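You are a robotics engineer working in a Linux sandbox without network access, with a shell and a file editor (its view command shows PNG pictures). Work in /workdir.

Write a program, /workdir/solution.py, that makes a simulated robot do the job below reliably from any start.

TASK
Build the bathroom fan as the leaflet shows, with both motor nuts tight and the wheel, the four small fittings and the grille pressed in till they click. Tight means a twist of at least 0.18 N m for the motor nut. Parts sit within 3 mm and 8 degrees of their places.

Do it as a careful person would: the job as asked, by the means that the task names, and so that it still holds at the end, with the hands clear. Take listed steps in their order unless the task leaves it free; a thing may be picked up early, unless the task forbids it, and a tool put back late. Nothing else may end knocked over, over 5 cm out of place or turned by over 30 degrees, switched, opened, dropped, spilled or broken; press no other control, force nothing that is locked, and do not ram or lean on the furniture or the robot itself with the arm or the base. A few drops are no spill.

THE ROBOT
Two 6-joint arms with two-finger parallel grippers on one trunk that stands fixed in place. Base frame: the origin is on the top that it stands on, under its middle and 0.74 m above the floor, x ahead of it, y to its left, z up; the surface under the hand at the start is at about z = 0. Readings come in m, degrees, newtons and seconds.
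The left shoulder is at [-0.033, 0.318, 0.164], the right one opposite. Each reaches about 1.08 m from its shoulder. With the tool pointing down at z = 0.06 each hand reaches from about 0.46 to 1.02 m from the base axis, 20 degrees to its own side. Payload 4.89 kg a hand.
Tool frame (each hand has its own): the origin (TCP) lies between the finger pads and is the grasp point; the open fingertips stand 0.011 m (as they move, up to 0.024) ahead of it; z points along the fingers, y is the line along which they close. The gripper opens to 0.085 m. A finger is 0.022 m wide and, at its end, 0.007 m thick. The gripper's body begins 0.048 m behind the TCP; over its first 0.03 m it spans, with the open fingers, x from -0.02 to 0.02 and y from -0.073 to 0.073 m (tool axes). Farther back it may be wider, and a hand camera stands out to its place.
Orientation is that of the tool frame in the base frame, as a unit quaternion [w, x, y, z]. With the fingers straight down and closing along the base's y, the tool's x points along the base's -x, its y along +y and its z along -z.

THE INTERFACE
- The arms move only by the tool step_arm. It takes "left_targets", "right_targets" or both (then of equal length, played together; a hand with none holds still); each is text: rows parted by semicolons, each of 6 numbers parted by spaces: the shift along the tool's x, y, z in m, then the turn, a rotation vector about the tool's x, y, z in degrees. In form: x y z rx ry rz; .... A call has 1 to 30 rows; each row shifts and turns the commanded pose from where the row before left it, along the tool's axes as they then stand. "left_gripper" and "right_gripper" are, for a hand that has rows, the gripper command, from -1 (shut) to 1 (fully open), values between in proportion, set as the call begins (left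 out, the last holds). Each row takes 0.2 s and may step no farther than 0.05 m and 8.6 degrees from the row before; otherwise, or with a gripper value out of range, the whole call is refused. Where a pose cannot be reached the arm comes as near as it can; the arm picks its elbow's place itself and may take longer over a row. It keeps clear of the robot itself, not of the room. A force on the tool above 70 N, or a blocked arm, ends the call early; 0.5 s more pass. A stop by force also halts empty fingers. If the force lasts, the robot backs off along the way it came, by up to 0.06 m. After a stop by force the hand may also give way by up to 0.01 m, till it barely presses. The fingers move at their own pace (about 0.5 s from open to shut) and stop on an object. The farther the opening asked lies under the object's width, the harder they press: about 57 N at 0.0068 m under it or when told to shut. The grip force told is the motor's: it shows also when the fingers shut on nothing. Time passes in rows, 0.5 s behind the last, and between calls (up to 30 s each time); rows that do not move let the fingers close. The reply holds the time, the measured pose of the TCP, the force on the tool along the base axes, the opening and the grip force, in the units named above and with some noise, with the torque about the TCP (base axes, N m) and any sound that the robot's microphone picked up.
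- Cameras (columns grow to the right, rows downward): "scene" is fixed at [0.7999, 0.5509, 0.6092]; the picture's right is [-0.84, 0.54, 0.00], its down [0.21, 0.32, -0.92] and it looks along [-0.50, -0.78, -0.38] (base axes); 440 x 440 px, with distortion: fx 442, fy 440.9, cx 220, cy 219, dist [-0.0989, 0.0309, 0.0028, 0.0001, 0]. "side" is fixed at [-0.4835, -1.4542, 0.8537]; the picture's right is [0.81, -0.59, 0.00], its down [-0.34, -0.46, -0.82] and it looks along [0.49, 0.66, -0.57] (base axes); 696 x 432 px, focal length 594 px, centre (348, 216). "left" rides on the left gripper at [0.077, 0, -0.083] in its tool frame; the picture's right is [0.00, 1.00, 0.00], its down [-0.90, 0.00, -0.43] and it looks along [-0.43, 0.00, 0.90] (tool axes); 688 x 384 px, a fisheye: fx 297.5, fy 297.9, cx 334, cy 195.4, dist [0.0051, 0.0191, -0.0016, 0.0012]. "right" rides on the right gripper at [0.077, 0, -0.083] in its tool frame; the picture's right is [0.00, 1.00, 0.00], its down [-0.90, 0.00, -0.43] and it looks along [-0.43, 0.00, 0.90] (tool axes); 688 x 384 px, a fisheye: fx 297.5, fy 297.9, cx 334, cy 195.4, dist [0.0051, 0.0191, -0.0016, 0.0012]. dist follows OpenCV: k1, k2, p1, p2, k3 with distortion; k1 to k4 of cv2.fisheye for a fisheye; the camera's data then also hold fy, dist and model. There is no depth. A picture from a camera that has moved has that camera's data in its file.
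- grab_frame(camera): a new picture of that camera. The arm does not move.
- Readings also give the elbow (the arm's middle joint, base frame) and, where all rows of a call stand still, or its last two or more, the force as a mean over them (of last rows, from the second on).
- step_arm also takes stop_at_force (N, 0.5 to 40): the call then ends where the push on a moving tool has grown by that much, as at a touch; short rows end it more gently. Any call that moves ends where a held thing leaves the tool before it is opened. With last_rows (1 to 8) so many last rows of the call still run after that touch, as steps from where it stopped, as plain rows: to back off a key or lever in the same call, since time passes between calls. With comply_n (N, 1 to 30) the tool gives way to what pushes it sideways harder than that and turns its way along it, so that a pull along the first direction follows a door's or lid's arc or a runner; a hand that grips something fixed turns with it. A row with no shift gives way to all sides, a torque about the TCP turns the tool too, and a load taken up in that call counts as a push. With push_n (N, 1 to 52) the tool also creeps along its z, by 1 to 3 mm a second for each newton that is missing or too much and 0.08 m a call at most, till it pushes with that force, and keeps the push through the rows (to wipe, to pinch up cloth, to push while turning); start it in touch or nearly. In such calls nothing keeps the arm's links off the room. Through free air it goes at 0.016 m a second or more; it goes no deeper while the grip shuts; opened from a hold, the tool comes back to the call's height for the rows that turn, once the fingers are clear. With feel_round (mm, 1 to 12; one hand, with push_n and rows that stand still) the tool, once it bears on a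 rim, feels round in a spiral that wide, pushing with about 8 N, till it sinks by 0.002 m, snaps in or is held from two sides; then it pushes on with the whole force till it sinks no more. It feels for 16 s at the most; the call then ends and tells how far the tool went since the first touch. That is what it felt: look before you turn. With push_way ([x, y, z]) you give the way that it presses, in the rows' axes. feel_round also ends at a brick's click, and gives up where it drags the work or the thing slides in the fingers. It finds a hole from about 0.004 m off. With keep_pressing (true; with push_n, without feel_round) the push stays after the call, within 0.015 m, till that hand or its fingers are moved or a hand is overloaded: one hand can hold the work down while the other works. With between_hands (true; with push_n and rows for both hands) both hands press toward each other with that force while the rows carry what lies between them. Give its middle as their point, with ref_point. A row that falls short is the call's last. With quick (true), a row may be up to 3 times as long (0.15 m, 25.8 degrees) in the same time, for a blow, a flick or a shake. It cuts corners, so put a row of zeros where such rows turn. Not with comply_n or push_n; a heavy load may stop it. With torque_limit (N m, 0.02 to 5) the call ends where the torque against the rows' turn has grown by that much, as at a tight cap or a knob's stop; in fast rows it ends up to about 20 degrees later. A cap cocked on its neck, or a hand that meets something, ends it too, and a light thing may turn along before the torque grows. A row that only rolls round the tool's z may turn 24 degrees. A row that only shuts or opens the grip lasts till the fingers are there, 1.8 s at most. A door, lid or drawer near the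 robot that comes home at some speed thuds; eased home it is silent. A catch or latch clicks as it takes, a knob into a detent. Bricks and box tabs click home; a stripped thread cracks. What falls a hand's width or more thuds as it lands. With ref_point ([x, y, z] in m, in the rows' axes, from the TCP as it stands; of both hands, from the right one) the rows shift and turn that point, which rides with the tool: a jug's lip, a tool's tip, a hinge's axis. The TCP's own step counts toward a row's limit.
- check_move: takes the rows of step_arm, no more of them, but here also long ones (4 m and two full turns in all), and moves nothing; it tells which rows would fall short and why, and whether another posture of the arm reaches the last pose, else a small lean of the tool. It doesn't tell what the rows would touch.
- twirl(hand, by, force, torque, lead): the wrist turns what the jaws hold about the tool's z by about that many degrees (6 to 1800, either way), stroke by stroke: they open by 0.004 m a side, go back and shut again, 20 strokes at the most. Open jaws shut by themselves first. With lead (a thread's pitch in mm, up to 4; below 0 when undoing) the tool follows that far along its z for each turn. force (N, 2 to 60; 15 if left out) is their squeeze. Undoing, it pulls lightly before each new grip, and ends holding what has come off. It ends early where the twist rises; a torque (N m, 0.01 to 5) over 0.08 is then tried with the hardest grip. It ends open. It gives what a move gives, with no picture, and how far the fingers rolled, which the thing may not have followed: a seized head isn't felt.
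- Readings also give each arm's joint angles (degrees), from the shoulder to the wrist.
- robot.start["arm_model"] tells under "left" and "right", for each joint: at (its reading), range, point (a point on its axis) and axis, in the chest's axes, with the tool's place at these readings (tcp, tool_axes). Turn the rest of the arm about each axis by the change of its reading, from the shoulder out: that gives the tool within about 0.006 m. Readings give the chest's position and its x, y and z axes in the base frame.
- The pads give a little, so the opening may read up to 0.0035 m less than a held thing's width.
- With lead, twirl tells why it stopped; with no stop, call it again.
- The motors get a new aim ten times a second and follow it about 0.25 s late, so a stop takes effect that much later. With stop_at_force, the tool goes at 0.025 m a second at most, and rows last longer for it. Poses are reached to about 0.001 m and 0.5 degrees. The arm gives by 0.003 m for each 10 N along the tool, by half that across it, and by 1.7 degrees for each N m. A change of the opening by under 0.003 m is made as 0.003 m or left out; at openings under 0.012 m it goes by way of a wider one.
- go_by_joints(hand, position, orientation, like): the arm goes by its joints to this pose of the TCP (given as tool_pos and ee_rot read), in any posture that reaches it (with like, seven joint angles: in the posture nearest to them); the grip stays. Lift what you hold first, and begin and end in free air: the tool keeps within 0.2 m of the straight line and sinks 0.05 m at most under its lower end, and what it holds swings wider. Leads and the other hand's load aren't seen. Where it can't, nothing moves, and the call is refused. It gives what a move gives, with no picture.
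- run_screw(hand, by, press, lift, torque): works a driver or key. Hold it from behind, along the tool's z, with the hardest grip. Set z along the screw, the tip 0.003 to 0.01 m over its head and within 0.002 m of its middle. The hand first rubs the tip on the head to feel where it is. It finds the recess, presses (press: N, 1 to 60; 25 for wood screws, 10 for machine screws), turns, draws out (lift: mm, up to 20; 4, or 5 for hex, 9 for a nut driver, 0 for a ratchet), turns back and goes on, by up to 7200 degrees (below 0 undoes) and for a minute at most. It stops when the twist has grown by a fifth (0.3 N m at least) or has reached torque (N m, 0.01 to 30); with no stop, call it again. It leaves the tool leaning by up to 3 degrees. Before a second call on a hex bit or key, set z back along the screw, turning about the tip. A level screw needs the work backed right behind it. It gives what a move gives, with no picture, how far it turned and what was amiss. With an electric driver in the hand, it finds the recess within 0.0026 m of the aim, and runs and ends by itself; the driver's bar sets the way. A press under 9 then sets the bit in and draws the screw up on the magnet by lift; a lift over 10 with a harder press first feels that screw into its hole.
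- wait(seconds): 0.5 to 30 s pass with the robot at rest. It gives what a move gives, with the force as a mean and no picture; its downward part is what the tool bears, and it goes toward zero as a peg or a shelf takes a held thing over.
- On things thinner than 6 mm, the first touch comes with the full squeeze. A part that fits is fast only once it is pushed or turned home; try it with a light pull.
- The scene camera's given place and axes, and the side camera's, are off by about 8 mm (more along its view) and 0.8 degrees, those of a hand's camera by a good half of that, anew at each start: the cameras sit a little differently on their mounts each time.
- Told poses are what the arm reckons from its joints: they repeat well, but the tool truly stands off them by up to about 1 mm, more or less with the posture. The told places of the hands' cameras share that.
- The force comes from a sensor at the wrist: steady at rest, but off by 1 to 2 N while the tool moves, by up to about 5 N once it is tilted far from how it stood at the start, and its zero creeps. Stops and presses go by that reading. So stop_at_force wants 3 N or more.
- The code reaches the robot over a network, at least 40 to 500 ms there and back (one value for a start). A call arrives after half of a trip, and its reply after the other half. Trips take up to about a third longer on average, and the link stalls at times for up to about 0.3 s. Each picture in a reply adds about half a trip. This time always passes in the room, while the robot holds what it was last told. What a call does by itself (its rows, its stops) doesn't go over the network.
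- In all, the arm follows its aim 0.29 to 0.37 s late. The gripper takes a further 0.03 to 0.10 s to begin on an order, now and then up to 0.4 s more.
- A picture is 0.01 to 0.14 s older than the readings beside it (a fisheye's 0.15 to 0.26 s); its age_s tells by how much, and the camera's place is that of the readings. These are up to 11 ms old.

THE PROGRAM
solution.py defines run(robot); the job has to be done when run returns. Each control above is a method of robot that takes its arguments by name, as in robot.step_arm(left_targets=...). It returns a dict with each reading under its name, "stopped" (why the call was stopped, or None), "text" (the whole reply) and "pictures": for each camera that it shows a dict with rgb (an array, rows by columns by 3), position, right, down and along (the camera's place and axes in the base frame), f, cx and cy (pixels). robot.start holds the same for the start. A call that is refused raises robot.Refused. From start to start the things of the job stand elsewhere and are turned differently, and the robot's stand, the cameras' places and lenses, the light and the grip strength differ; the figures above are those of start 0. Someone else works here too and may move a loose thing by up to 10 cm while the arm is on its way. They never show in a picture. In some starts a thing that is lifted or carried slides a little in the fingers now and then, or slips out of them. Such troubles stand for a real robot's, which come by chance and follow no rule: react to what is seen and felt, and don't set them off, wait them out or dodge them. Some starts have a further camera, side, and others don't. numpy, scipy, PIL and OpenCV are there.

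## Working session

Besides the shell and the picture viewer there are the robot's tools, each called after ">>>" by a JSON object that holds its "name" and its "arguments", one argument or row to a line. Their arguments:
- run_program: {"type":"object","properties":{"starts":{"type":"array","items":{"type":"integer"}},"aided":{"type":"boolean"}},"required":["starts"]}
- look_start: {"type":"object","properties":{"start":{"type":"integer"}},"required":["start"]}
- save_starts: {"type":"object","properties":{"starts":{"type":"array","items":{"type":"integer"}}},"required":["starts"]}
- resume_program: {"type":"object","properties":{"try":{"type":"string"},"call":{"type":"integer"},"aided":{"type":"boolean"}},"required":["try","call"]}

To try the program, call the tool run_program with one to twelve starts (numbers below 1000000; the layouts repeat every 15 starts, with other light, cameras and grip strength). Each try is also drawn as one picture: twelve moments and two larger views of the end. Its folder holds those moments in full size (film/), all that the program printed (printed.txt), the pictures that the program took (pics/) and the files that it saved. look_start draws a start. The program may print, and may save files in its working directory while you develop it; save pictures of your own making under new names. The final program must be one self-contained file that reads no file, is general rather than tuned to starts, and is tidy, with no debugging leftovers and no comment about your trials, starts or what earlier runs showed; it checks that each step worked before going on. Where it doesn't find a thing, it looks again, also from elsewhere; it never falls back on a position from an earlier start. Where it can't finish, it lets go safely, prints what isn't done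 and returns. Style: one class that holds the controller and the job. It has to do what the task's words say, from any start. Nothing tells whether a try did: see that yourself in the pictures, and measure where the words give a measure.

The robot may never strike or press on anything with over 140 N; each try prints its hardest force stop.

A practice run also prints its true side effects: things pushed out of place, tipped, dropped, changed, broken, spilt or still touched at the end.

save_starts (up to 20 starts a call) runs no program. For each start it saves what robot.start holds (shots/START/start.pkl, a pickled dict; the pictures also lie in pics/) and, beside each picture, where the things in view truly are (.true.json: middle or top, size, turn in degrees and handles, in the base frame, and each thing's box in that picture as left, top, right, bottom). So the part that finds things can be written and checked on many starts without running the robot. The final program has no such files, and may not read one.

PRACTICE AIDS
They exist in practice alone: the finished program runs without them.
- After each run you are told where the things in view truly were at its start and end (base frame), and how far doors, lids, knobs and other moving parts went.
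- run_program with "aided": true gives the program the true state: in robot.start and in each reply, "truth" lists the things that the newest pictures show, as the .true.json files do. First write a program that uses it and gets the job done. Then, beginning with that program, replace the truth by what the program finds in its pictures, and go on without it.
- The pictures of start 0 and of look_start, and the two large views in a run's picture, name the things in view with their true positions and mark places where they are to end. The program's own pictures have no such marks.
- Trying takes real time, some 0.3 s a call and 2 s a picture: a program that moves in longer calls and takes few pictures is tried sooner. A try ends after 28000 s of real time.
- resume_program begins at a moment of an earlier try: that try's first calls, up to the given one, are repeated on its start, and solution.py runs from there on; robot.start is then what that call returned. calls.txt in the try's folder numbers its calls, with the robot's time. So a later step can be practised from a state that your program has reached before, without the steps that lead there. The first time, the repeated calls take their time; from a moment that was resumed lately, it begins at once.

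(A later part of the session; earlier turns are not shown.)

```bash
cd /workdir && cat src/d_vision.py
```

```text
    # ---- seeing

    def snapshot(self):
        """A picture from the right hand, with the colour cast taken out and the fingers and their load marked."""
        time.sleep(0.3)
        picture = self.call('grab_frame', camera='right')['pictures']['right']
        told = camera_pose(picture)
        view = Record(image=picture['rgb'].astype(np.float32), told=told, tool=told @ inv(self.eye), gap=self.gap(),
                      centre=np.array([picture['cx'], picture['cy']]), focal=np.array([picture['f'], picture['fy']]),
                      lens=np.r_[picture['dist'][::-1], 1], load=None)
        if self.held:
            model = self.models[self.held.name]
            view.load = carry(inv(self.held.grip), model.corners + 0.003 * np.sign(model.corners - model.centre))
        self.mount_camera(view)
        if self.tint is None:
            pixels = project(view, bench_grid(0.004, 0))
            table = sample(view.image, pixels)[sample(view.clear, pixels) > 0.99]
            table = table[table[:, 0] > 1.3 * table[:, 2]]
            self.tint = np.float32(WOOD / np.median(table / table[:, 1:2], axis=0) / np.median(table[:, 1]))
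        view.image *= self.tint
        view.shades = shade(cv2.GaussianBlur(view.image, (0, 0), 0.7))
        return view

    def mount_camera(self, view):
        view.pose = view.told @ self.mounting
        height, width = view.image.shape[:2]
        lit = cv2.blur(view.image.max(axis=2), (5, 5)) > 6
        count, labels = cv2.connectedComponents(1 - lit.astype(np.uint8))
        corners = labels[[0, 0, -1, -1], [0, -1, 0, -1]]
        clear = np.uint8(~np.isin(labels, corners[corners > 0]))
        clear = cv2.erode(clear, np.ones((13, 13)), borderValue=0)
        for piece in hand_pieces(round(view.gap, 3))[:11] + [view.load] * (view.load is not None):
            hull = cv2.convexHull(project(view, carry(view.tool, piece)).round().astype(np.int32))
            cv2.fillConvexPoly(clear, hull, 0)
            cv2.polylines(clear, [hull], True, 0, 7)
        view.clear = clear.astype(np.float32)

    def remount(self, mounting, views):
        self.mounting = mounting
        for view in views:
            self.mount_camera(view)

    def scene(self, *without):
        return [(self.models[name], pose) for name, pose in self.where.items() if name not in without]

    def fit(self, name, pose, views, slack, spans=(6, 4, 2.5, 2), axes=np.eye(3), calibrate=False):
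        """Moves a model onto the edges in the views. Slack holds how far it is likely to be off: shifts
        along the axes in mm and turns about them in degrees. Returns the pose, the count of the model's
        edge points in view and the share of them that the pictures bear out."""
        model, others = self.models[name], self.scene(name)
        scale = np.r_[slack, CAMERA_SLACK if calibrate else np.zeros(6)] * np.tile(np.repeat([0.001, np.pi / 180], 3), 2)
        total = np.zeros(12)
        for span in spans:
            middle, terms = carry(pose, model.centre), []
            for view in views:
                edges = expected_edges(view, model, pose, others)
                if len(edges.points) < 8:
                    continue
                pull = np.stack([((project(view, edges.points + 1e-5 * axis) - edges.pixels) * edges.normals).sum(axis=1)
                                 for axis in np.eye(3)], axis=1) / 1e-5
                camera = view.pose[:3, :3]
                rates = np.hstack([pull @ axes, np.cross(edges.points - middle, pull) @ axes, -pull @ camera,
                                   -np.cross(edges.points - view.pose[:3, 3], pull) @ camera]) * scale
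                terms.append((rates, *match_edges(view, edges, span), edges.leeway))
            if not terms:
                return Record(pose=pose, count=0, share=0.0)
            (rates, offsets, weights, leeway), step = map(np.concatenate, zip(*terms)), np.zeros(12)
            for _ in range(8):
                trust = rates.T * weights / (1 + ((offsets - rates @ step) / (0.25 * span)) ** 2)
                step = np.linalg.solve(trust @ rates + 4 * np.eye(12), trust @ offsets - 4 * total)
            total += step
            share = np.mean((abs(offsets - rates @ step) < leeway) * np.minimum(3 * weights, 1))
            step *= scale
            pose = shift(*(middle + axes @ step[:3])) @ turn(*np.degrees(axes @ step[3:6])) @ shift(*-middle) @ pose
            if calibrate:
                self.remount(self.mounting @ shift(*step[6:9]) @ turn(*np.degrees(step[9:])), views)
        return Record(pose=pose, count=len(offsets), share=share)

    def centre(self, name):
        return carry(self.where[name], self.models[name].centre)

    def floor_under(self, name, point):
        """The height of what a thing at this point rests on."""
        if kind_of(name) in ('housing', 'board'):
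            return 0.0
        below = render(self.scene(name), np.add(point, (0, 0, 0.004)), np.array([[0, 0, -1.0]]))
        return max(0.0, point[2] + 0.004 - below.depth[0])

    def views_of(self, name, point, views):
        """The few views that show most of a thing at this point, the best first."""
        model = self.models[name]
        points = point + np.vstack([model.corners - model.centre, (model.corners - model.centre) / 2])

        def worth(view):
            shown = sample(view.clear, project(view, points)[None]).mean()
            return shown ** 2 / norm(points.mean(axis=0) - view.pose[:3, 3]) ** 2
        ranked = sorted(views, key=worth, reverse=True)
        return [view for view in ranked[:3] if worth(view) >= 0.25 * worth(ranked[0])]

    def seeds(self, name, views):
        """Places where the views show the thing's colour and nothing known accounts for it, best first."""
        model, scene = self.models[name], self.scene(name)
        grid = bench_grid(np.sqrt(model.size[0] * model.size[1]) / 9, model.centre[2])
        origins = np.array([view.pose[:3, 3] for view in views])
        rays = unit(grid - origins[:, None, None])
        pixels = [project(view, grid) for view in views]
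        worth = np.array([sample(view.clear, seen) > 0.99 for view, seen in zip(views, pixels)]) * (-rays[..., 2] - 0.5)
        best, gain = worth.argmax(axis=0), np.zeros(grid.shape[:2])
        for number, view in enumerate(views):
            shades = sample(view.shades, pixels[number])
            like = likeness(shades, shade(np.multiply(model.colour, 0.85)))
            some = (best == number) & (worth[number] > 0) & (like > 0.15)
            known = render(scene, origins[number], rays[number][some])
            explained = likeness(shades[some], shade(known.colour * known.light[:, None])) * (known.owner >= 0)
            gain[some] = like[some] * (1 - explained)
        strength = cv2.GaussianBlur(gain, (0, 0), 2.8) - 0.8 * cv2.GaussianBlur(gain, (0, 0), 7)
        peaks = np.argwhere(((strength == cv2.dilate(strength, np.ones((7, 7)))) & (strength > 0.04))[1:-1, 1:-1]) + 1
        points = []
        for peak in sorted(map(tuple, peaks), key=lambda peak: -strength[peak]):
            origin, ray = origins[best[peak]], rays[best[peak]][peak]
            floor = max(0, origin[2] + ray[2] * render(scene, origin, ray[None]).depth[0]) if model.radius < 0.03 else 0
            points.append(origin + ray * (floor + model.centre[2] - origin[2]) / ray[2])
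        return points

    def sweep(self, name, point, views):
        """Tries the model at rest round a point, every way up and every way round. Returns the poses
        whose edges suit the views best."""
        model, tried = self.models[name], []
        step, floor = 0.001 + model.radius / 28, self.floor_under(name, point)
        moves = np.array(list(itertools.product(np.arange(-8, 9) * step, np.arange(-8, 9) * step, [0])))
        flows = [grain(view.image, max(1, 0.5 * step * view.focal[0] / norm(point - view.pose[:3, 3]))) for view in views]
        for rest in model.rests:
            period = max(model.period, 1) if abs(rest[2, 2]) > 0.5 else 360
            for yaw in range(0, period, 15 if model.radius < 0.07 else 6):
                pose = at_rest(model, shift(*point) @ turn(z=yaw) @ rest @ shift(*-model.centre), floor)
                merit, count = np.zeros(len(moves)), 20
                for view, flow in zip(views, flows):
                    edges = expected_edges(view, model, pose, [])
                    if len(edges.points):
                        every = len(edges.points) // 150 + 1
                        across, down = edges.normals[::every].T
                        seen = sample(flow, project(view, edges.points[::every] + moves[:, None]))
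                        merit += every * (seen[..., 0] @ (across ** 2 - down ** 2) + seen[..., 1] @ (2 * across * down))
                        count += len(edges.points)
                tried.append((merit.max() / count, shift(*moves[merit.argmax()]) @ pose))
        chosen = []
        for _, pose in sorted(tried, key=lambda item: -item[0]):
            if len(chosen) < 6 and all(norm(turn_of(inv(pose) @ other)) > 35 for other in chosen):
                chosen.append(pose)
        return chosen

    def colour_match(self, name, pose, views):
        """How well the views have the model's colours where it would show."""
        model, marks = self.models[name], [[0]]
        for view in views:
            outline = project(view, carry(pose, model.corners))
            pixels = np.dstack(np.meshgrid(*np.linspace(outline.min(axis=0), outline.max(axis=0), 36).T))
            seen = render([(model, pose)] + self.scene(name), view.pose[:3, 3], sight(view, pixels).reshape(-1, 3))
            shown = (seen.owner == 0) & (sample(view.clear, pixels).ravel() > 0.99)
            marks.append(likeness(sample(view.shades, pixels).reshape(-1, 3), shade(seen.colour * seen.light[:, None]))[shown])
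        return np.hstack(marks).mean()

    def rate(self, name, found, views):
        """Adds to a fit its merit, for its edges and colours, and the weight of the evidence behind that."""
        colours = self.colour_match(name, found.pose, views)
        found.merit = found.share * min(1, colours / 0.4) + 0.2 * (colours - 0.6)
        found.weight = found.count * (found.merit - 0.5)
        return found

    def appraise(self, name, pose, views):
        """Fits a thing that lies loose: flat if that suits the views, and else leaning on something."""
        model = self.models[name]
        spans = (8, 6, 4, 2.5, 2) if model.radius > 0.05 else (5, 3.5, 2.5, 2)
        flat = at_rest(model, pose, self.floor_under(name, carry(pose, model.centre)))
        found = self.fit(name, flat, views, (5, 5, 0, 0, 0, 8), spans)
        if 0.3 < found.share < 0.8 and len(views) > 1 and name in STEPS:
            loose = self.fit(name, pose, views, (5, 5, 5, 25, 25, 25), (6, 5, 4, 3, 2.5)).pose
            touching = raised(loose, -self.gaps(carry(loose, wireframe(model, model.centre, 0.003)[0]), 0.02, name).min())
            leaning = self.fit(name, touching, views, (3, 3, 0.5, 8, 8, 8), (4, 3, 2.5, 2))
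            lying = at_rest(model, leaning.pose, carry(flat, model.corners)[:, 2].min())
            leaning.pose, leaning.share = respun(model, leaning.pose), leaning.share - 0.08
            distance, angle = apart(lying, leaning.pose)
            if leaning.share > found.share and (angle > 10 or distance > 0.004):
                found = leaning
        middle = carry(found.pose, model.centre)
        for other, place in self.where.items():
            rival = other != name and (name in BOARDS) == (other in BOARDS)
            if rival and distances(self.models[other], carry(inv(place), [middle])).min() < 0.3 * min(model.size):
                found.share = 0.0
        return self.rate(name, found, views)

    def find(self, name, views, points=None):
        """Looks for a thing in the views, at the given points or wherever its colour shows. Notes its place
        and returns the merit of that."""
        self.where.pop(name, None)
        best = Record(merit=0.0)
        for point in (self.seeds(name, views) if points is None else points)[:6]:
            if best.merit < 0.75:
                near = self.views_of(name, point, views)
                options = [self.appraise(name, guess, near) for guess in self.sweep(name, point, near[:2])]
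                best = max(best, max(options, key=lambda option: option.weight), key=lambda option: option.merit)
        if best.merit > 0.6:
            self.where[name] = best.pose
        return best.merit

    def viewpoint(self, point, yaw, lean, distance):
        """A tool pose, high enough to travel, from which the camera looks at a point."""
        tool = hanging(point, yaw, lean) @ shift(0.34 * distance - 0.077, 0, 0.083 - 0.94 * distance)
        return self.way_up(tool)

    def look_at(self, point, yaw, distance, lean=15):
        """Takes a picture of a point, looking as nearly toward yaw as the arm allows."""
        self.rise()
        choices = itertools.product(range(-180, 180, 30), (lean, 35, 50))
        for aside, slant in sorted(choices, key=lambda choice: abs(choice[0]) + 2 * choice[1]):
            tool = self.viewpoint(point, yaw + aside, slant, distance)
            if self.strain(tool) < np.inf and self.in_reach([tool]):
                self.go(tool, opening=None if self.held else WIDEST)
                return self.snapshot()
        raise RuntimeError('no view of that place is within reach')

    def look_round(self):
        return [self.look_at((x, y, 0), yaw, 0.31) for x, y, yaw in SURVEY]

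    def look_into_housing(self):
        middle = self.centre('housing')
        return [self.look_at(middle, self.polar(middle)[0] + aside, distance, lean)
                for aside, distance, lean in ((70, 0.21, 15), (-20, 0.25, 0), (-100, 0.2, 20), (-170, 0.22, 5))]

    def calibrate(self, views):
        """Finds the housing and, with it, how the camera truly sits on the hand."""
        for point in self.seeds('housing', views)[:3]:
            near, options = self.views_of('housing', point, views), []
            for guess in self.sweep('housing', point, near[:2]):
                self.remount(np.eye(4), near)
                options.append((self.fit('housing', guess, near[:1], (10, 10, 0, 0, 0, 5), (10, 7, 4, 3, 2), calibrate=True),
                                self.mounting))
            found, mounting = max(options, key=lambda option: option[0].share)
            if found.share > 0.6:
                self.where['housing'] = found.pose
                self.remount(mounting, views)
                close = self.look_into_housing()
                found = self.fit('housing', found.pose, close, (10, 10, 0, 0, 0, 5), (14, 10, 7, 4, 3, 2, 2), calibrate=True)
                if found.share > 0.6:
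                    self.where['housing'] = found.pose
                    self.remount(self.mounting, views)
                    return close
        raise RuntimeError('the housing is not to be seen')

    def take_stock(self, views):
        """Finds the boards, by what lies on them, and then the parts that are still loose."""
        for board, thing in BOARDS.items():
            if board not in self.where:
                self.find(board, views, self.seeds(thing, views))
        for name in sorted(set(STEPS) - set(self.fitted), key=lambda name: (-self.models[name].radius, name)):
            self.find(name, views)

    def survey(self):
        views = self.look_round()
        self.take_stock(views + self.calibrate(views))

    def check_housing(self, view):
        """Follows the housing, should it have shifted."""
        found = self.fit('housing', self.where['housing'], [view], (3, 3, 0, 0, 0, 2))
        self.trace('housing', found.share, found.pose)
        if found.share < 0.45:
            old = self.where['housing']
            if self.find('housing', self.look_into_housing()) < 0.6:
                self.where['housing'] = old
            raise RuntimeError('the housing has moved')
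        self.where['housing'] = found.pose

    def check_load(self, view):
        """Measures how the held thing sits in the fingers."""
        name, view = self.held.name, Record(**{**vars(view), 'load': None})
        self.mount_camera(view)
        pose, axes = view.tool @ inv(self.held.grip), view.tool[:3, :3]
        found = self.fit(name, pose, [view], (3, 0.7, 2, 0.5, 0.5, 0.5), (12, 8, 5, 3, 2), axes)
        self.trace('load', found.share, found.pose)
        if found.share < 0.7:
            turned = self.fit(name, pose, [view], (3, 0.7, 2, 0.5, 15, 0.5), (12, 10, 8, 5, 3, 2), axes)
            self.trace('load', turned.share, turned.pose)
            if turned.share > found.share + 0.15:
                found = turned
        if found.share < 0.35:
            self.held.direct = False
        else:
            self.held.grip = inv(found.pose) @ view.tool

    def seat(self, name):
        return self.where['housing'] @ STEPS[name].seat

    def entered(self, name):
        """Whether a part, where it was last seen, has gone in at its seat."""
        offset = inv(self.seat(name)) @ self.where[name]
        return norm(offset[:2, 3]) < 0.004 and offset[2, 3] < STEPS[name].travel - 0.002 and tilt_of(offset) < 20

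    def look_for(self, name, last):
        """Searches for a part that is not where it was: round its last place, in the housing, then everywhere."""
        def closer_looks(points):
            for point in points:
                yaw = self.polar(point)[0]
                yield [self.look_at(point * (1, 1, 0), yaw + aside, 0.24) for aside in (30, -50)]

        views = []
        for fresh in itertools.chain(closer_looks(last), (look() for look in (self.look_into_housing, self.look_round))):
            views += fresh
            merit = self.find(name, views)
            seat = raised(self.seat(name), STEPS[name].travel / 4)
            near = self.views_of(name, carry(seat, self.models[name].centre), views)
            seated = self.rate(name, self.fit(name, seat, near, (1.5, 1.5, 4, 0, 0, 2), (8, 6, 4, 3, 2)), near)
            self.trace(name + ' sought', merit, self.where.get(name))
            self.trace(name + ' seated', seated.merit, seated.pose)
            if seated.merit > max(merit, 0.65):
                self.where[name] = seated.pose
            if name in self.where:
                return
        for fresh in closer_looks(self.seeds(name, views)[:4]):
            if self.find(name, fresh) > 0.6:
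                return
        raise RuntimeError('it is not to be seen')
```

```bash
cd /workdir && cat src/e_plan.py src/f_job.py
```

```text
    # ---- planning

    def gaps(self, points, within, *without):
        """The least distances from the points to the table, to the bench's surroundings and to each near part."""
        x, y, z = points.T
        gaps = [z.min(), np.minimum(0.9 * (0.52 + 0.5 * z - x), np.maximum(0.03 - y, z - 0.16)).min()]
        for model, pose in self.scene(*without):
            local = carry(inv(pose), points[z < carry(pose, model.corners)[:, 2].max() + within])
            local = local[(abs(local - model.centre) < model.size / 2 + within).all(axis=1)]
            if len(local):
                gaps += list(distances(model, local).min(axis=1))
        return np.array(gaps)

    def crowding(self, tool, opening, *without, way=(0, 0, 1)):
        """What it costs that the hand comes near things on its way down to this pose."""
        cost, points = 0.0, carry(tool, hand_points(opening))
        for back in (0, 0.012, 0.03, 0.06):
            gaps = 1000 * self.gaps(points + np.multiply(way, back), 0.005, *without)
            if gaps.min() < 0.7:
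                return np.inf
            cost = max(cost, (np.maximum(5 - gaps, 0) ** 2).sum() / 4)
        return cost

    def strain(self, tool):
        """What the arm's posture costs at this pose. The wrist cannot come close to the arm's foot."""
        wrist = carry(tool, [0, 0, -WRIST_LENGTH])
        room = self.polar(wrist)[1] - np.interp(wrist[2], (0.27, 0.32), (0.247, 0.2))
        angles = self.posture(tool) if room > 0 else None
        if angles is None or self.gaps(np.vstack([self.forward(angles)[1][3:5], wrist]), 0.07).min() < 0.062:
            return np.inf
        return (angles[5] / 70) ** 2 + 200 * max(0, 0.02 - room)

    def effort(self, tool):
        """What it costs to lean the hand like this, to turn it there and to repeat what has gone wrong."""
        repeats = sum(distance < 0.06 and angle < 25 for distance, angle in (apart(tool, other) for other in self.shunned))
        return (180 - tilt_of(tool)) ** 2 / 300 + 30 * abs(tool[2, 1]) + apart(self.aim, tool)[1] / 60 + 8 * repeats

    def holds(self, name, direct):
        """The ways, with their costs, to hold a thing as it lies: to carry it to its seat, or else to set it
        down nearer to upright."""
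        model, job, pose, holds = self.models[name], STEPS[name], self.where[name], []
        sides = zip(range(0, 360, 90 if model.period else 15), itertools.cycle(job.widths))
        leans = range(-180, 180, 5) if not direct else [0] if kind_of(name) == 'nut' else range(-15, 20, 5)
        rolls = not model.period and 45 < tilt_of(pose) < 135
        highest = (self.centre(name)[2] if rolls else carry(pose, model.corners)[:, 2].max()) - 0.004
        for (yaw, width), lean in itertools.product(sides, leans):
            grip = hanging(job.handle, yaw, lean) @ shift(z=job.bite - fingertip(width))
            stand = turn(y=-90 * np.sign(lean)) @ turn(z=-yaw) if tilt_of(pose) > 135 else turn()
            if not (width and workable(pose @ grip) and workable(stand @ grip)):
                continue
            for rest in (stand, pose):
                lack = carry(rest, model.corners)[:, 2].min() + 0.002 - pad_corners(rest @ grip, width)[0, 2]
                grip = shift(*(max(lack, 0) * rest[2, :3])) @ grip
            cost = self.effort(pose @ grip) + (180 - tilt_of(stand @ grip)) ** 2 / (10 if direct else 300)
            for lift, room in itertools.product((0, 0.003, 0.006), (0.012, 0.006)):
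                tool = raised(pose @ grip, lift)
                if pad_corners(tool, width)[0, 2] < highest:
                    way = -tool[:3, 2] if self.polar(tool[:3, 3])[1] < 0.2 else np.array([0, 0, 1])
                    holds.append((cost + 1500 * lift + 300 * (0.012 - room), Record(
                        name=name, tool=tool, grip=inv(pose) @ tool, way=way, width=width, opening=width + room,
                        stand=stand, direct=direct, firm=kind_of(name) != 'mount')))
        return holds

    def seat_poses(self, name):
        return [(0, self.seat(name) @ turn(z=spin)) for spin in range(0, 360, self.models[name].period or 15)]

    def spare_spots(self, name, near):
        """Bare, level places with their costs, where a thing could be set down and taken up again."""
        grid, sky, need = bench_grid(0.004, 0), np.array([0.3, -0.6, 100]), self.models[name].radius + 0.008
        rays = unit(grid - sky).reshape(-1, 3)
        grid[..., 2] = np.maximum(sky[2] + rays[:, 2] * render(self.scene(name), sky, rays).depth, 0).reshape(grid.shape[:2])
        level = (grid[..., 2] < 0.007) & (cv2.morphologyEx(grid[..., 2], cv2.MORPH_GRADIENT, np.ones((3, 3))) < 0.002)
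        room = 0.004 * cv2.distanceTransform(np.pad(level, 1).astype(np.uint8), cv2.DIST_L2, 5)[1:-1, 1:-1]
        past_housing = norm((grid + near)[..., :2] / 2 - self.where['housing'][:2, 3], axis=2) < 0.17
        cost = 20 * norm(grid - near, axis=2) + 150 * np.maximum(need + 0.02 - room, 0) + 5 * past_housing
        cost[(room < need) | (abs(norm(grid[..., :2] - self.arm.foot, axis=2) - 0.45) > 0.17)] = np.inf
        spots = []
        while len(spots) < 6 and cost.min() < np.inf:
            best = np.unravel_index(cost.argmin(), cost.shape)
            spots.append((cost[best], grid[best]))
            cost[norm(grid - grid[best], axis=2) < 0.045] = np.inf
        return spots

    def spare_poses(self, hold, spots):
        model, poses = self.models[hold.name], []
        for (cost, point), yaw in itertools.product(spots, range(0, 360, 30)):
            pose = shift(*point) @ turn(z=yaw) @ hold.stand @ shift(*-model.centre)
            poses.append((cost, raised(pose, point[2] - carry(pose, model.corners)[:, 2].min())))
        return poses

    def best_reach(self, options, opening, name, route=(), load=None):
        """The best of some (cost, tool pose) options at a part that the hand can come down to after the route."""
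        def surcharge(tool):
            cost = self.crowding(tool, opening, name)
            return cost + (cost < np.inf and self.strain(tool))

        options = [(cost + self.effort(tool) / 2, tool) for cost, tool in options]
        for tool in itertools.islice(cheapest_first(options, surcharge), 4):
            if self.in_reach([self.way_up(self.aim, self.way), *route, self.way_up(tool, load=load), tool]):
                return tool
        return None

    def placing(self, hold, poses, route=()):
        """The best of some (cost, pose) options to which a held part can be brought, or None."""
        tool = self.best_reach([(cost, pose @ hold.grip) for cost, pose in poses], hold.width + 0.008, hold.name, route, hold)
        return None if tool is None else tool @ inv(hold.grip)

    def pressing(self, name):
        """A tool pose with the fingertips on top of a part that is fully home."""
        job, options = STEPS[name], []
        top = carry(self.seat(name), (*job.handle[:2], job.top))
        for yaw, lean in itertools.product(yaw_of(self.aim) + np.arange(0, 360, 15), range(0, 25, 5)):
            corners = pad_corners(hanging((0, 0, 0), yaw, lean), job.spread)
            options.append((lean, hanging(top - (corners[0] if lean else corners.mean(axis=0)), yaw, lean)))
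        tool = self.best_reach(options, job.spread, name)
        if tool is None:
            raise RuntimeError('there is no room to press it')
        return tool

    def plan(self, name):
        """A hold on a thing from which it can go to its seat, or failing that to a better place to take it from."""
        def surcharge(hold):
            cost = self.strain(hold.tool)
            return cost + (cost < np.inf and self.crowding(hold.tool, hold.opening, way=hold.way))

        for direct in (True, False) if tilt_of(self.where[name]) < 3 else (False,):
            spots, refused = [] if direct else self.spare_spots(name, self.centre(name)), []
            for hold in cheapest_first(self.holds(name, direct), surcharge):
                if any(apart(hold.tool, other)[1] < 3 for other in refused):
                    continue
                route = [self.way_up(hold.tool, hold.way), hold.tool, self.way_up(hold.tool, hold.way, hold)]
                poses = self.seat_poses(name) if direct else self.spare_poses(hold, spots)
                if self.in_reach([self.way_up(self.aim, self.way), *route]) and self.placing(hold, poses, route) is not None:
                    hold.hover = shift(*(HOVER * hold.way)) @ hold.tool
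                    return hold
                refused.append(hold.tool)
        raise RuntimeError('there is no room to take it')

    # ---- the job

    def approach(self, name):
        """Brings the open hand over a part, as seen afresh from there, and returns the hold to take."""
        views, hold = [], self.plan(name)
        for _ in range(4):
            self.travel(hold.hover, hold.way, opening=hold.opening)
            views.append(self.snapshot())
            place = self.centre(name)
            merit = self.find(name, views, [place])
            self.trace(name, merit, self.where.get(name))
            if merit < 0.75 and len(views) == 1:
                views.append(self.look_at(place, yaw_of(self.aim) + 70, 0.2))
                merit = self.find(name, views, [place, *self.seeds(name, views)[:2]])
                self.trace(name, merit, self.where.get(name))
            if name not in self.where:
                raise RuntimeError('it is no longer there')
            hold = self.plan(name)
            distance, angle = apart(self.aim, hold.hover)
            if distance < 0.008 and angle < 12:
                return hold
        raise RuntimeError('it does not keep still')

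    def take(self, name):
        hold = self.approach(name)
        self.move(hold.hover, opening=hold.opening)
        self.go(hold.tool, stop_at_force=6)
        if apart(self.tool(), hold.tool)[0] > 0.0025:
            self.shunned.append(hold.tool)
            raise RuntimeError('the fingers met something on their way down')
        self.settle(hold.tool, 0.001)
        self.go(opening=hold.width - (0.008 if hold.firm else 0.0037))
        gripped = abs(self.gap() - hold.width) < 0.004 and self.reading['right_grasp_force'] > 3
        self.held = hold if gripped else None
        del self.where[name]
        if not gripped or self.go(shift(*0.008 * hold.way) @ self.aim, stop_at_force=10):
            self.held = None
            self.go(opening=hold.opening)
            self.shunned.append(hold.tool)
            raise RuntimeError('it does not come away in the fingers')
        self.rise()
        self.check_load(self.snapshot())

    def let_go(self):
        hold, self.held = self.held, None
        self.where[hold.name] = self.tool() @ inv(hold.grip)
        self.go(self.tool(), opening=hold.width + 0.008)

    def set_down(self):
        """Stands the held part on a bare patch."""
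        hold = self.held
        pose = self.placing(hold, self.spare_poses(hold, self.spare_spots(hold.name, self.aim[:3, 3] * (1, 1, 0))))
        if pose is None:
            raise RuntimeError('there is no room to set it down')
        tool = pose @ hold.grip
        self.travel(raised(tool, 0.025))
        self.go(raised(tool, -0.004), stop_at_force=3.5)
        if self.aim[2, 3] > tool[2, 3] + 0.008:
            self.shunned.append(tool)
            raise RuntimeError('something is in the way of setting it down')
        self.let_go()
        self.where[hold.name] = respun(self.models[hold.name], pose)
        self.rise()

    def insert(self, name):
        """Carries the held part to its seat, lowers it in and lets go."""
        job, hold = STEPS[name], self.held
        pose = self.placing(hold, self.seat_poses(name))
        if pose is None:
            hold.direct = False
            raise RuntimeError('this grip does not suit its seat')
        seat = inv(self.where['housing']) @ pose

        def tool_at(height, outward=0.005 * (name == 'collar')):
            return self.where['housing'] @ shift(x=outward) @ raised(seat, height) @ hold.grip

        def left():
            return (self.tool() @ inv(hold.grip))[2, 3] - job.seat[2, 3]

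        self.travel(self.way_up(tool_at(0)))
        for lower in (False, True):
            if lower and self.go(tool_at(job.travel + 0.006), stop_at_force=7):
                raise RuntimeError('it met something above its seat')
            view = self.snapshot()
            self.check_load(view)
            if name != 'grille':
                self.check_housing(view)
            if not hold.direct:
                raise RuntimeError('it sits askew in the fingers')
        self.settle(tool_at(job.travel + 0.006))
        self.heard = ''
        goal = tool_at(-0.003)
        if name == 'collar':
            if not self.go(tool_at(job.travel + 0.006, -0.005), stop_at_force=3):
                raise RuntimeError('it did not meet the wall')
            self.go(shift(*0.001 * self.where['housing'][:3, 0]) @ self.aim)
            goal = raised(self.aim, goal[2, 3] - self.aim[2, 3])
        self.go(goal, stop_at_force=5)
        if left() > 0.003:
            self.push(9)
        if left() > job.travel - 0.0025:
            self.push(20 if hold.firm else 9, 3, feel_round=4)
        self.trace('left', left(), None)
        if left() > job.travel - 0.0025:
            raise RuntimeError('it does not find its way in')
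        self.let_go()

    def twist_home(self):
        """Turns the gripped nut by small steps and tells whether the twist has risen to what is needed."""
        rest, twist = self.reading['right_ft_torque'][2], 0.0
        self.go(opening=0)
        for count in range(25):
            self.roll(3 if twist > 0.1 else 7)
            twist = self.reading['right_ft_torque'][2] - rest
            if twist > TIGHT or self.wrist() > 165 or (count > 10 and twist < 0.08):
                break
        return twist > TIGHT

    def tighten(self, name):
        """Runs a nut down its stud, stroke by stroke, till it is tight."""
        job, nut, stopped = STEPS[name], self.where[name], None
        width = job.widths[0]

        def round_nut(yaw):
            point = carry(self.seat(name), job.handle) + (0, 0, fingertip(width) - job.bite)
            return hanging(point + (0, 0, max(0, nut[2, 3] - job.seat[2, 3] - 0.0005)), yaw)

        if apart(self.aim, round_nut(yaw_of(self.aim)))[0] > 0.006:
            tool = round_nut(self.polar(nut[:3, 3])[0])
            self.travel(raised(tool, 0.02), opening=width + 0.008)
            if self.go(tool, stop_at_force=6):
                raise RuntimeError('the fingers do not get round it')
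        for _ in range(16):
            if not stopped or self.wrist() > 40:
                self.roll(-160 - self.wrist())
            self.settle(round_nut(yaw_of(self.aim)), 0.001)
            before = self.wrist()
            tight = stopped and self.twist_home()
            if not tight:
                self.go(opening=width - 0.003)
                if self.reading['right_grasp_force'] < 3:
                    raise RuntimeError('it is not on its stud')
                stopped = self.roll(160 - self.wrist(), torque_limit=0.09)
            nut = raised(nut, (before - self.wrist()) / 360000)
            self.go(opening=width + 0.005)
            if tight:
                self.where[name] = self.seat(name)
                return
        raise RuntimeError('it does not come tight')

    def press(self, name):
        """Sets the fingertips on a part and presses it home."""
        job, tool = STEPS[name], self.pressing(name)
        above = raised(tool, max(0, self.where[name][2, 3] - job.seat[2, 3]) + 0.008)
        if apart(self.aim, above)[1] < 25 and apart(self.aim, above)[0] < 0.05:
            self.move(raised(self.aim, above[2, 3] - self.aim[2, 3] + 0.003), above)
            self.go(opening=job.spread)
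        else:
            self.travel(above, opening=job.spread)
        if not self.go(raised(tool, -0.005), stop_at_force=5):
            raise RuntimeError('it is not on its seat')
        self.trace('touch', self.tool()[2, 3] - tool[2, 3], None)
        for force in (25, 40, 52) if job.clicks else (15,):
            if force < 30 or 'snap' not in self.heard:
                self.push(force, 5)
        height = self.tool()[2, 3] - tool[2, 3]
        self.trace('pressed', height, None)
        self.rise()
        if abs(height) > 0.0025 or (job.clicks and 'snap' not in self.heard):
            raise RuntimeError('it has not gone home')

    def join(self, name):
        """From now on the part belongs to the housing's model."""
        job, housing = STEPS[name], self.models['housing']
        found = self.fit(name, self.seat(name), [self.snapshot()], (2, 2, 0, 0, 0, 2))
        self.trace(name + ' seated', found.share, found.pose)
        del self.where[name]
        parts = [moved(part, job.seat[:3, 3]) for part in self.models[name].parts]
        self.models['housing'] = solid(housing.parts + parts, housing.colour, housing.period)
        self.fitted.append(name)

    def install(self, name):
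        """Does one step of the leaflet, trying again after a mishap."""
        last, self.shunned = [], []
        for _ in range(12):
            try:
                if not self.held and name not in self.where:
                    self.look_for(name, last)
                if not self.held and not self.entered(name):
                    last = [self.centre(name)]
                    self.take(name)
                if self.held and not self.held.direct:
                    self.set_down()
                    continue
                if self.held:
                    self.insert(name)
                last = [self.centre(name)]
                if kind_of(name) == 'nut':
                    self.tighten(name)
                self.press(name)
                self.join(name)
                return True
            except RuntimeError as trouble:
                print(f'{name}: {trouble}')
                self.trace(name + ' TROUBLE ' + str(trouble), 0, None)
                if 'fingers' in str(trouble):
                    last = [self.tool()[:3, 3]]
                self.where.pop(name, None)
                self.go(self.way_up(self.aim, self.way))
        return False

    def build(self):
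        self.park_left_hand()
        self.survey()
        for name in STEPS:
            if not self.install(name):
                break
        print('fitted:', self.fitted)
```

```bash
cd /workdir && cat tools/mock.py dev/base.py dev/j.py build.py tools/lg.sh tools/sec.sh tools/sub.py
```

```text
"""crude offline robot: python3 tools/mock.py LAYOUT [seed for troubles]; runs solution.py (dev build) in /tmp/mockN"""
import sys,os,json,glob,pickle,numpy as np
exec(compile(open('/workdir/solution.py').read(),'/workdir/solution.py','exec'),globals())
K={'fan housing':'housing','motor mount':'mount','fan motor':'motor','duct collar':'collar','motor nut':'nut','motor capacitor':'capacitor','blower wheel':'wheel','fan grille':'grille','fan receptacle':'receptacle','cable gland':'gland','humidity sensor':'sensor','fan parts board':'board','fan grille board':'board'}
import time as _t;time=Record(sleep=lambda s:0,process_time=_t.process_time)
class Mock:
    class Refused(Exception): pass
    def __init__(s,n,seed):
        s.start=pickle.load(open(f'/workdir/shots/{n}/start.pkl','rb'));s.b=FanBuilder(s);s.T=s.b.tool();s.g=.085;s.f=0;s.held=None;s.t=0;s.things=[];s.rng=np.random.default_rng(seed);s.trouble=seed>0
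        s.pic=s.start['pictures']['right'];C=shift(*s.pic['position']);C[:3,:3]=np.transpose([s.pic[a] for a in('right','down','along')]);s.cam=inv(s.T)@C
        for f in glob.glob(f'/workdir/shots/{n}/pics/*.true.json'):
            d=json.load(open(f));d=d['things'] if isinstance(d,dict) else d
            for t in d:
                if t['name'] in K and not any(o.name==t['name'] and norm(np.subtract(o.c,t['centre']))<.008 for o in s.things):
                    m=MODELS[K[t['name']]];yaw=0 if (t.get('tilt',0)>45 and not m.period) else t['yaw']
                    s.things.append(Record(name=t['name'],c=t['centre'],kind=K[t['name']],m=m,seat=None,P=shift(*t['centre'])@turn(z=yaw)@turn(x=t.get('tilt',0))@shift(*-m.centre)))
        if sum(t.kind=='board' for t in s.things)<2: s.things.append(Record(name='fan grille board',kind='board',m=MODELS['board'],seat=None,P=shift(.35,-.3)@turn(z=-90)))
        s.H=[t for t in s.things if t.kind=='housing'][0]
    def reply(s,stopped=None,heard=None):
        q=Rotation.from_matrix(s.T[:3,:3]).as_quat();a=s.b.posture(s.T);s.a=np.insert(a,2,0) if a is not None else s.a;s.t+=1
        d=dict(time_s=s.t,right_tool_pos=s.T[:3,3].tolist(),right_ee_rot=[q[3],*q[:3]],right_finger_gap=s.g,right_grasp_force=s.f,right_ft_force=[0,0,0],right_ft_torque=[0,0,getattr(s,'tz',0)],stopped=stopped,text=stopped or '',heard=heard)
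        d['right_joint angles']=s.a.tolist();return {**{k:v for k,v in s.start.items() if k.startswith('left')},**d}
    def check_move(s,**k): return {'text':''}
    def seat_of(s,t,P,within):
        for n,j in STEPS.items():
            if kind_of(n)==t.kind and norm((s.H.P@j.seat)[:2,3]-P[:2,3])<within and P[2,2]>.98: return j
    def floor(s,t,P):
        c=carry(P,t.m.centre);r=render([(o.m,o.P) for o in s.things if o is not t],c,np.array([[0,0,-1.]]));return max(0,c[2]-r.depth[0])
    def blocked(s,T,way):
        if s.held:
            t=s.held;P=T@t.rel
            if t.kind=='collar' and way[2]>-.5: return (inv(s.H.P)@P)[0,3]<.1215
            j=s.seat_of(t,P,.0015)
            if j: return way[2]<-.5 and P[2,3]<j.seat[2,3]+.001*j.clicks+.0065*(t.kind=='nut')
            j=s.seat_of(t,P,.01)
            return P[2,3]<j.seat[2,3]+j.travel if j else way[2]<-.5 and carry(P,t.m.corners)[:,2].min()<s.floor(t,P)
        p=carry(T,hand_points(s.g));p=p[p[:,2]<p[:,2].min()+.004]
        return p[:,2].min()<0 or any(distances(t.m,carry(inv(t.P),p)).min()<0 for t in s.things if norm(t.P[:3,3]-T[:3,3])<.25)
    def drop(s):
        t,s.held,s.f=s.held,None,0;j=s.seat_of(t,t.P,.0015)
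        if j: t.P[2,3]=min(t.P[2,3],j.seat[2,3]+.0065) if t.kind=='nut' else j.seat[2,3]+.001*j.clicks;t.seat=j
        else: t.P=at_rest(t.m,t.P,s.floor(t,t.P))
    def twirl(s,**k):
        if s.held: z=s.held.P[2,3];t=s.held;s.drop();s.T=raised(s.T,t.P[2,3]-z)
        s.g=.034;return s.reply('the twist at the wrist rose to the torque asked for')
    def wait(s,**k): return s.reply()
    def step_arm(s,right_targets=None,right_gripper=None,stop_at_force=None,push_n=None,feel_round=None,torque_limit=None,**k):
        if right_targets is None: return s.reply()
        R=[list(map(float,r.split())) for r in right_targets.split(';')];assert len(R)<=30
        if right_gripper is not None:
            g=(right_gripper+1)/2*.085
            if s.held and g>s.g: s.drop()
            if not s.held and g<s.g:
                tip=carry(s.T,[0,0,fingertip(s.g)-.003])
                for t in s.things:
                    line=tip+np.outer(np.arange(-s.g/2,s.g/2,.0002),s.T[:3,1]);line=np.vstack([line+d*s.T[:3,0] for d in (-.006,0,.006)]);ins=np.flatnonzero((distances(t.m,carry(inv(t.P),line)).min(0)<0).reshape(3,-1).any(0))
                    if t.kind not in('housing','board') and len(ins) and np.ptp(ins)*.0002>g:
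                        g=np.ptp(ins)*.0002;s.held=t;s.f=50;t.P=shift(*(s.T[:3,1]*(s.g/2-(ins[0]+ins[-1])*.0001)))@t.P;t.rel=inv(s.T)@t.P;s.cmd=(right_gripper+1)/2*.085
            if not(s.held and g<s.g and s.held is not None and 'ins' not in dir()): s.g=g
        if push_n:
            if s.held and feel_round:
                j=s.seat_of(s.held,s.held.P,.004)
                if j: s.T=shift(*((s.H.P@j.seat)[:3,3]-s.held.P[:3,3]+[0,0,.001*j.clicks+.0065*(s.held.kind=='nut')]))@s.T;s.held.P=s.T@s.held.rel
            elif not s.held and push_n>30:
                for t in s.things:
                    if t.seat and t.seat.clicks and norm(t.P[:2,3]-s.T[:2,3])<.01 and t.P[2,3]>t.seat.seat[2,3]+1e-4: t.P[2,3]-=.001;s.T=raised(s.T,-.001);return s.reply(None,'snap')
            return s.reply()
        s.tz=0
        if s.held and s.held.kind=='nut' and not any(R[0][:5]) and R[0][5]>0:
            j=s.seat_of(s.held,s.held.P,.003);room=(s.held.P[2,3]-j.seat[2,3])*360000;a=sum(r[5] for r in R);b=min(a,max(room,0)) if torque_limit else a
            s.T=raised(s.T@turn(z=b),-b/360000);s.held.P=s.T@s.held.rel;s.tz=max(0,b-room)*.012;return s.reply('torque' if b<a else None)
        for r in R:
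            assert norm(r[:3])<=.05 and norm(r[3:])<=(8.6 if any(r[:5]) else 24),r
            n=int(norm(r[:3])/.0005)+1 if stop_at_force else 1;T0=s.T
            for i in range(1,n+1):
                T=T0@shift(*np.multiply(r[:3],i/n))@turn(*np.multiply(r[3:],i/n))
                if stop_at_force and s.blocked(T,unit(T[:3,3]-T0[:3,3])): return s.reply('the force on the tool changed by as much as was asked')
                s.T=T
                if s.held: s.held.P=T@s.held.rel
            if s.trouble and s.held and s.rng.random()<.008:
                t=s.held;print('MOCK slip',t.kind,t.P[:3,3].round(3));t.P=shift(*s.rng.normal(0,.01,2))@t.P@shift(*t.m.centre)@t.m.rests[s.rng.integers(len(t.m.rests))]@shift(*-t.m.centre);s.drop();s.g=s.cmd;return s.reply('a held thing left the tool')
        return s.reply()
    def grab_frame(s,camera):
        C=s.T@s.cam;p=dict(s.pic,position=C[:3,3].tolist(),right=C[:3,0].tolist(),down=C[:3,1].tolist(),along=C[:3,2].tolist())
        v=Record(pose=C@shift(.002,-.003,.002)@turn(.3,-.4,.2),centre=np.array([p['cx'],p['cy']]),focal=np.array([p['f'],p['fy']]),lens=np.r_[p['dist'][::-1],1])
        r=render([(t.m,t.P) for t in s.things],v.pose[:3,3],sight(v,np.mgrid[0:384,0:688][::-1].reshape(2,-1).T))
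        p['rgb']=np.clip(cv2.GaussianBlur((r.colour*r.light[:,None]).reshape(384,688,3),(0,0),.8)+s.rng.normal(0,2,(384,688,3)),0,255).astype(np.uint8)
        return {'pictures':{'right':p},'text':'','stopped':None,'truth':[dict(name=t.name,centre=carry(t.P,t.m.centre).round(4).tolist(),yaw=round(bearing(t.P[:3,0])),tilt=round(tilt_of(t.P))) for t in s.things]}
n=int(sys.argv[1]);os.makedirs(f'/workdir/runs/mock{n}',exist_ok=True);os.chdir(f'/workdir/runs/mock{n}')
run(Mock(n,int(sys.argv[2]) if len(sys.argv)>2 else 0))
import pickle, time, traceback, re
def f3(v, k=1000, n=1): return '[' + ' '.join('%.*f' % (n, x * k) for x in np.ravel(v)) + ']'
def fp(T): return 'None' if T is None else f3(T[:3, 3]) + ' yaw %.1f z%s' % (yaw_of(T), f3(T[:3, 2], 1, 2))
KNOWN = re.compile(r'^(time_s|left_|right_|chest|right joints|left joints|truth|stops so far)')
class Spy:
    def __init__(s, robot):
        s.r = robot; s.start = robot.start; s.Refused = robot.Refused; s.n = 0; s.shots = []; s.last = {k: v for k, v in robot.start.items() if k not in ('pictures', 'truth')}; s.truth = robot.start.get('truth'); s.f = open('log.txt', 'w')
    def log(s, *a): print(*a, file=s.f, flush=True)
    def __getattr__(s, name):
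        def f(**kw):
            r = getattr(s.r, name)(**kw); s.n += 1
            if r.get('truth'): s.truth = r['truth']
            if name == 'grab_frame':
                s.shots.append((str(s.n), r['pictures'][kw['camera']], {**s.last, **{k: v for k, v in r.items() if k != 'pictures'}}))
                s.log(s.n, 'pic', kw['camera'], list(r) if len(s.shots) == 1 else ''); return r
            if name == 'check_move':
                s.log(s.n, 'check', r['text'][:150]); return r
            s.last = {**s.last, **{k: v for k, v in r.items() if k not in ('pictures', 'truth')}}
            h = kw.get('hand') or ('left' if 'left_targets' in kw else 'right')
            o = {k: (round(v, 3) if isinstance(v, float) else v) for k, v in kw.items() if not k.endswith('targets') and k != 'hand'}
            w, x, y, z = r[h + '_ee_rot']; T = shift(*r[h + '_tool_pos']); T[:3, :3] = Rotation.from_quat([x, y, z, w]).as_matrix()
            extra = [l.replace("the force on the tool changed by as much as was asked; the commanded pose now lies on the row\x27s line, as far along as the tool got","TOUCH") for l in r['text'].split('\n') if not KNOWN.match(l)]
            s.log(s.n, 't%.0f' % r['time_s'], h[0].upper(), name if name != 'step_arm' else 'x%d' % (kw[h + '_targets'].count(';') + 1), o or '', fp(T), 'F', f3(r[h + '_ft_force'], 1), 'Tz %.2f' % r[h + '_ft_torque'][2],
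                  'g %.1f/%.0f' % (r[h + '_finger_gap'] * 1000, r[h + '_grasp_force']), *extra)
            return r
        return f
    def save(s): pickle.dump(s.shots, open('shots.pkl', 'wb'))
def run(robot):
    spy = Spy(robot)
    try: main(spy)
    except Exception:
        spy.log(traceback.format_exc()); print(traceback.format_exc()[-600:])
    finally: spy.save()
KIND={'fan housing':'housing','motor mount':'mount','fan motor':'motor','duct collar':'collar','motor nut':'nut','motor capacitor':'capacitor','blower wheel':'wheel','fan grille':'grille','fan receptacle':'receptacle','cable gland':'gland','humidity sensor':'sensor','fan parts board':'board','fan grille board':'board'}
def main(r):
    class B(FanBuilder):
        def trace(b,what,value,pose):
            name=b.held.name if what=='load' else what.replace(' seated','').replace(' sought','');extra=''
            if pose is not None and name in b.models:
                m=MODELS[kind_of(name)];c=carry(pose,m.centre);extra=f3(c)+' tilt %.0f yaw %.1f'%(tilt_of(pose),bearing(pose[:3,0]))
                if what=='load': extra+=' slid '+f3(carry(inv(b.tool()),c)-carry(inv(b.held.grip),m.centre))
                T=[t for t in r.truth or [] if KIND.get(t['name'])==kind_of(name)]
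                if T: t=min(T,key=lambda t:norm(c-t['centre']));extra+=' | err '+f3(c-t['centre'])+' tilt %s yaw %s'%(t.get('tilt'),t['yaw'])
            r.log('   >>',what,'%.4g'%value,extra)
        def snapshot(b):
            v=FanBuilder.snapshot(b);r.shots[-1][2]['state']=dict(eye=b.eye,mounting=b.mounting,tint=b.tint,where=dict(b.where),fitted=list(b.fitted),held=b.held and dict(vars(b.held)));return v
        def survey(b):
            FanBuilder.survey(b)
            for n in b.models:
                if n in b.where: b.trace(n,0,b.where[n])
                else: r.log('   >> MISSING',n);print('missing',n)
        def install(b,name):
            r.log('=====',name,'cpu %.0f'%time.process_time());r.save()
            return FanBuilder.install(b,name) and name!=globals().get('UNTIL')
    S=globals().get('STATE')
    if S:
        r.start={**{k:v for k,v in S.items() if k!='state'},**r.start};r.last={**r.start,**r.last};r.last.pop('pictures',0);r.last.pop('truth',0)
    if S: r.start['pictures']={'right':dict(position=[0,0,0],right=[1,0,0],down=[0,1,0],along=[0,0,1])}
    b=B(r)
    if S:
        st=S['state'];b.eye=st['eye'];b.mounting=st['mounting'];b.tint=st['tint'];b.where=st['where'];b.held=st['held'] and Record(**st['held'])
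        for n in st['fitted']+globals().get('DONE',[]):
            b.where.pop(n,0);b.fitted.append(n);b.models['housing']=solid(b.models['housing'].parts+[moved(p,STEPS[n].seat[:3,3]) for p in b.models[n].parts],GREY,360)
        if 'experiment' in globals(): return experiment(b,r)
        for n in globals().get('ONLY',STEPS):
            if n not in b.fitted and not b.install(n): break
        print('fitted:',b.fitted)
    elif 'ORDER' in globals():
        b.park_left_hand();b.survey()
        for n in ORDER:
            if not b.install(n) and b.held: b.set_down()
        print('not fitted:',[n for n in STEPS if n not in b.fitted])
    else: b.build()
import sys,glob,pickle,base64,re,types
s=''.join(open(f).read() for f in sorted(glob.glob('/workdir/src/*.py')))
if len(sys.argv)>1:
    s+='\n\n'+open('/workdir/dev/base.py').read()
    for a in sys.argv[1:]:
        if a[0]=='@':
            run,n=a[1:].split(':');rep=[x[2] for x in pickle.load(open(glob.glob(f'/workdir/runs/{run}*/shots.pkl')[0],'rb')) if int(x[0])<=int(n) and 'state' in x[2]][-1]
            rep={k:v for k,v in rep.items() if k in('state','arm_model','chest position')}
            s+='\n\nSTATE=pickle.loads(__import__("base64").b64decode(%r))\n'%base64.b64encode(pickle.dumps(rep))
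        else: s+='\n\n'+(open(f'/workdir/dev/{a}.py').read() if '=' not in a else a+'\n')
open('/workdir/solution.py','w').write(s)
compile(s,'solution.py','exec')
#!/bin/bash
# usage: lg.sh run [from] [to] [width]
d=$(ls -d /workdir/runs/$1* | head -1)
grep -v " pic \| check " $d/log.txt | sed "s/z\[[-0. 1]* -1.00\]//; s/'right_gripper'/G/; s/'//g; s/stopped in row \([0-9]*\) (right hand)/STOP\1/" | sed -n "${2:-1},${3:-\$}p" | cut -c1-${4:-200}
#!/bin/bash
# usage: sec.sh run pattern from to [width]
n=$(/workdir/tools/lg.sh $1 | grep -n -m1 -- "$2" | cut -d: -f1); /workdir/tools/lg.sh $1 $((n+$3)) $((n+$4)) ${5:-170} | sed 's/stop_at_force/S/; s/torque_limit/TL/; s/the torque against.*/TORQUE/; s/, push_way: [^]]*]//; s/ R x/ x/'
def sub(f,a,b,n=1):
    f='/workdir/'+f;t=open(f).read();assert a in t,(f,a);open(f,'w').write(t.replace(a,b) if n==0 else t.replace(a,b,n))
def between(f,a,b,new):
    f='/workdir/'+f;t=open(f).read();i=t.index(a);j=t.index(b,i) if b else len(t);open(f,'w').write(t[:i]+new+t[j:])
```

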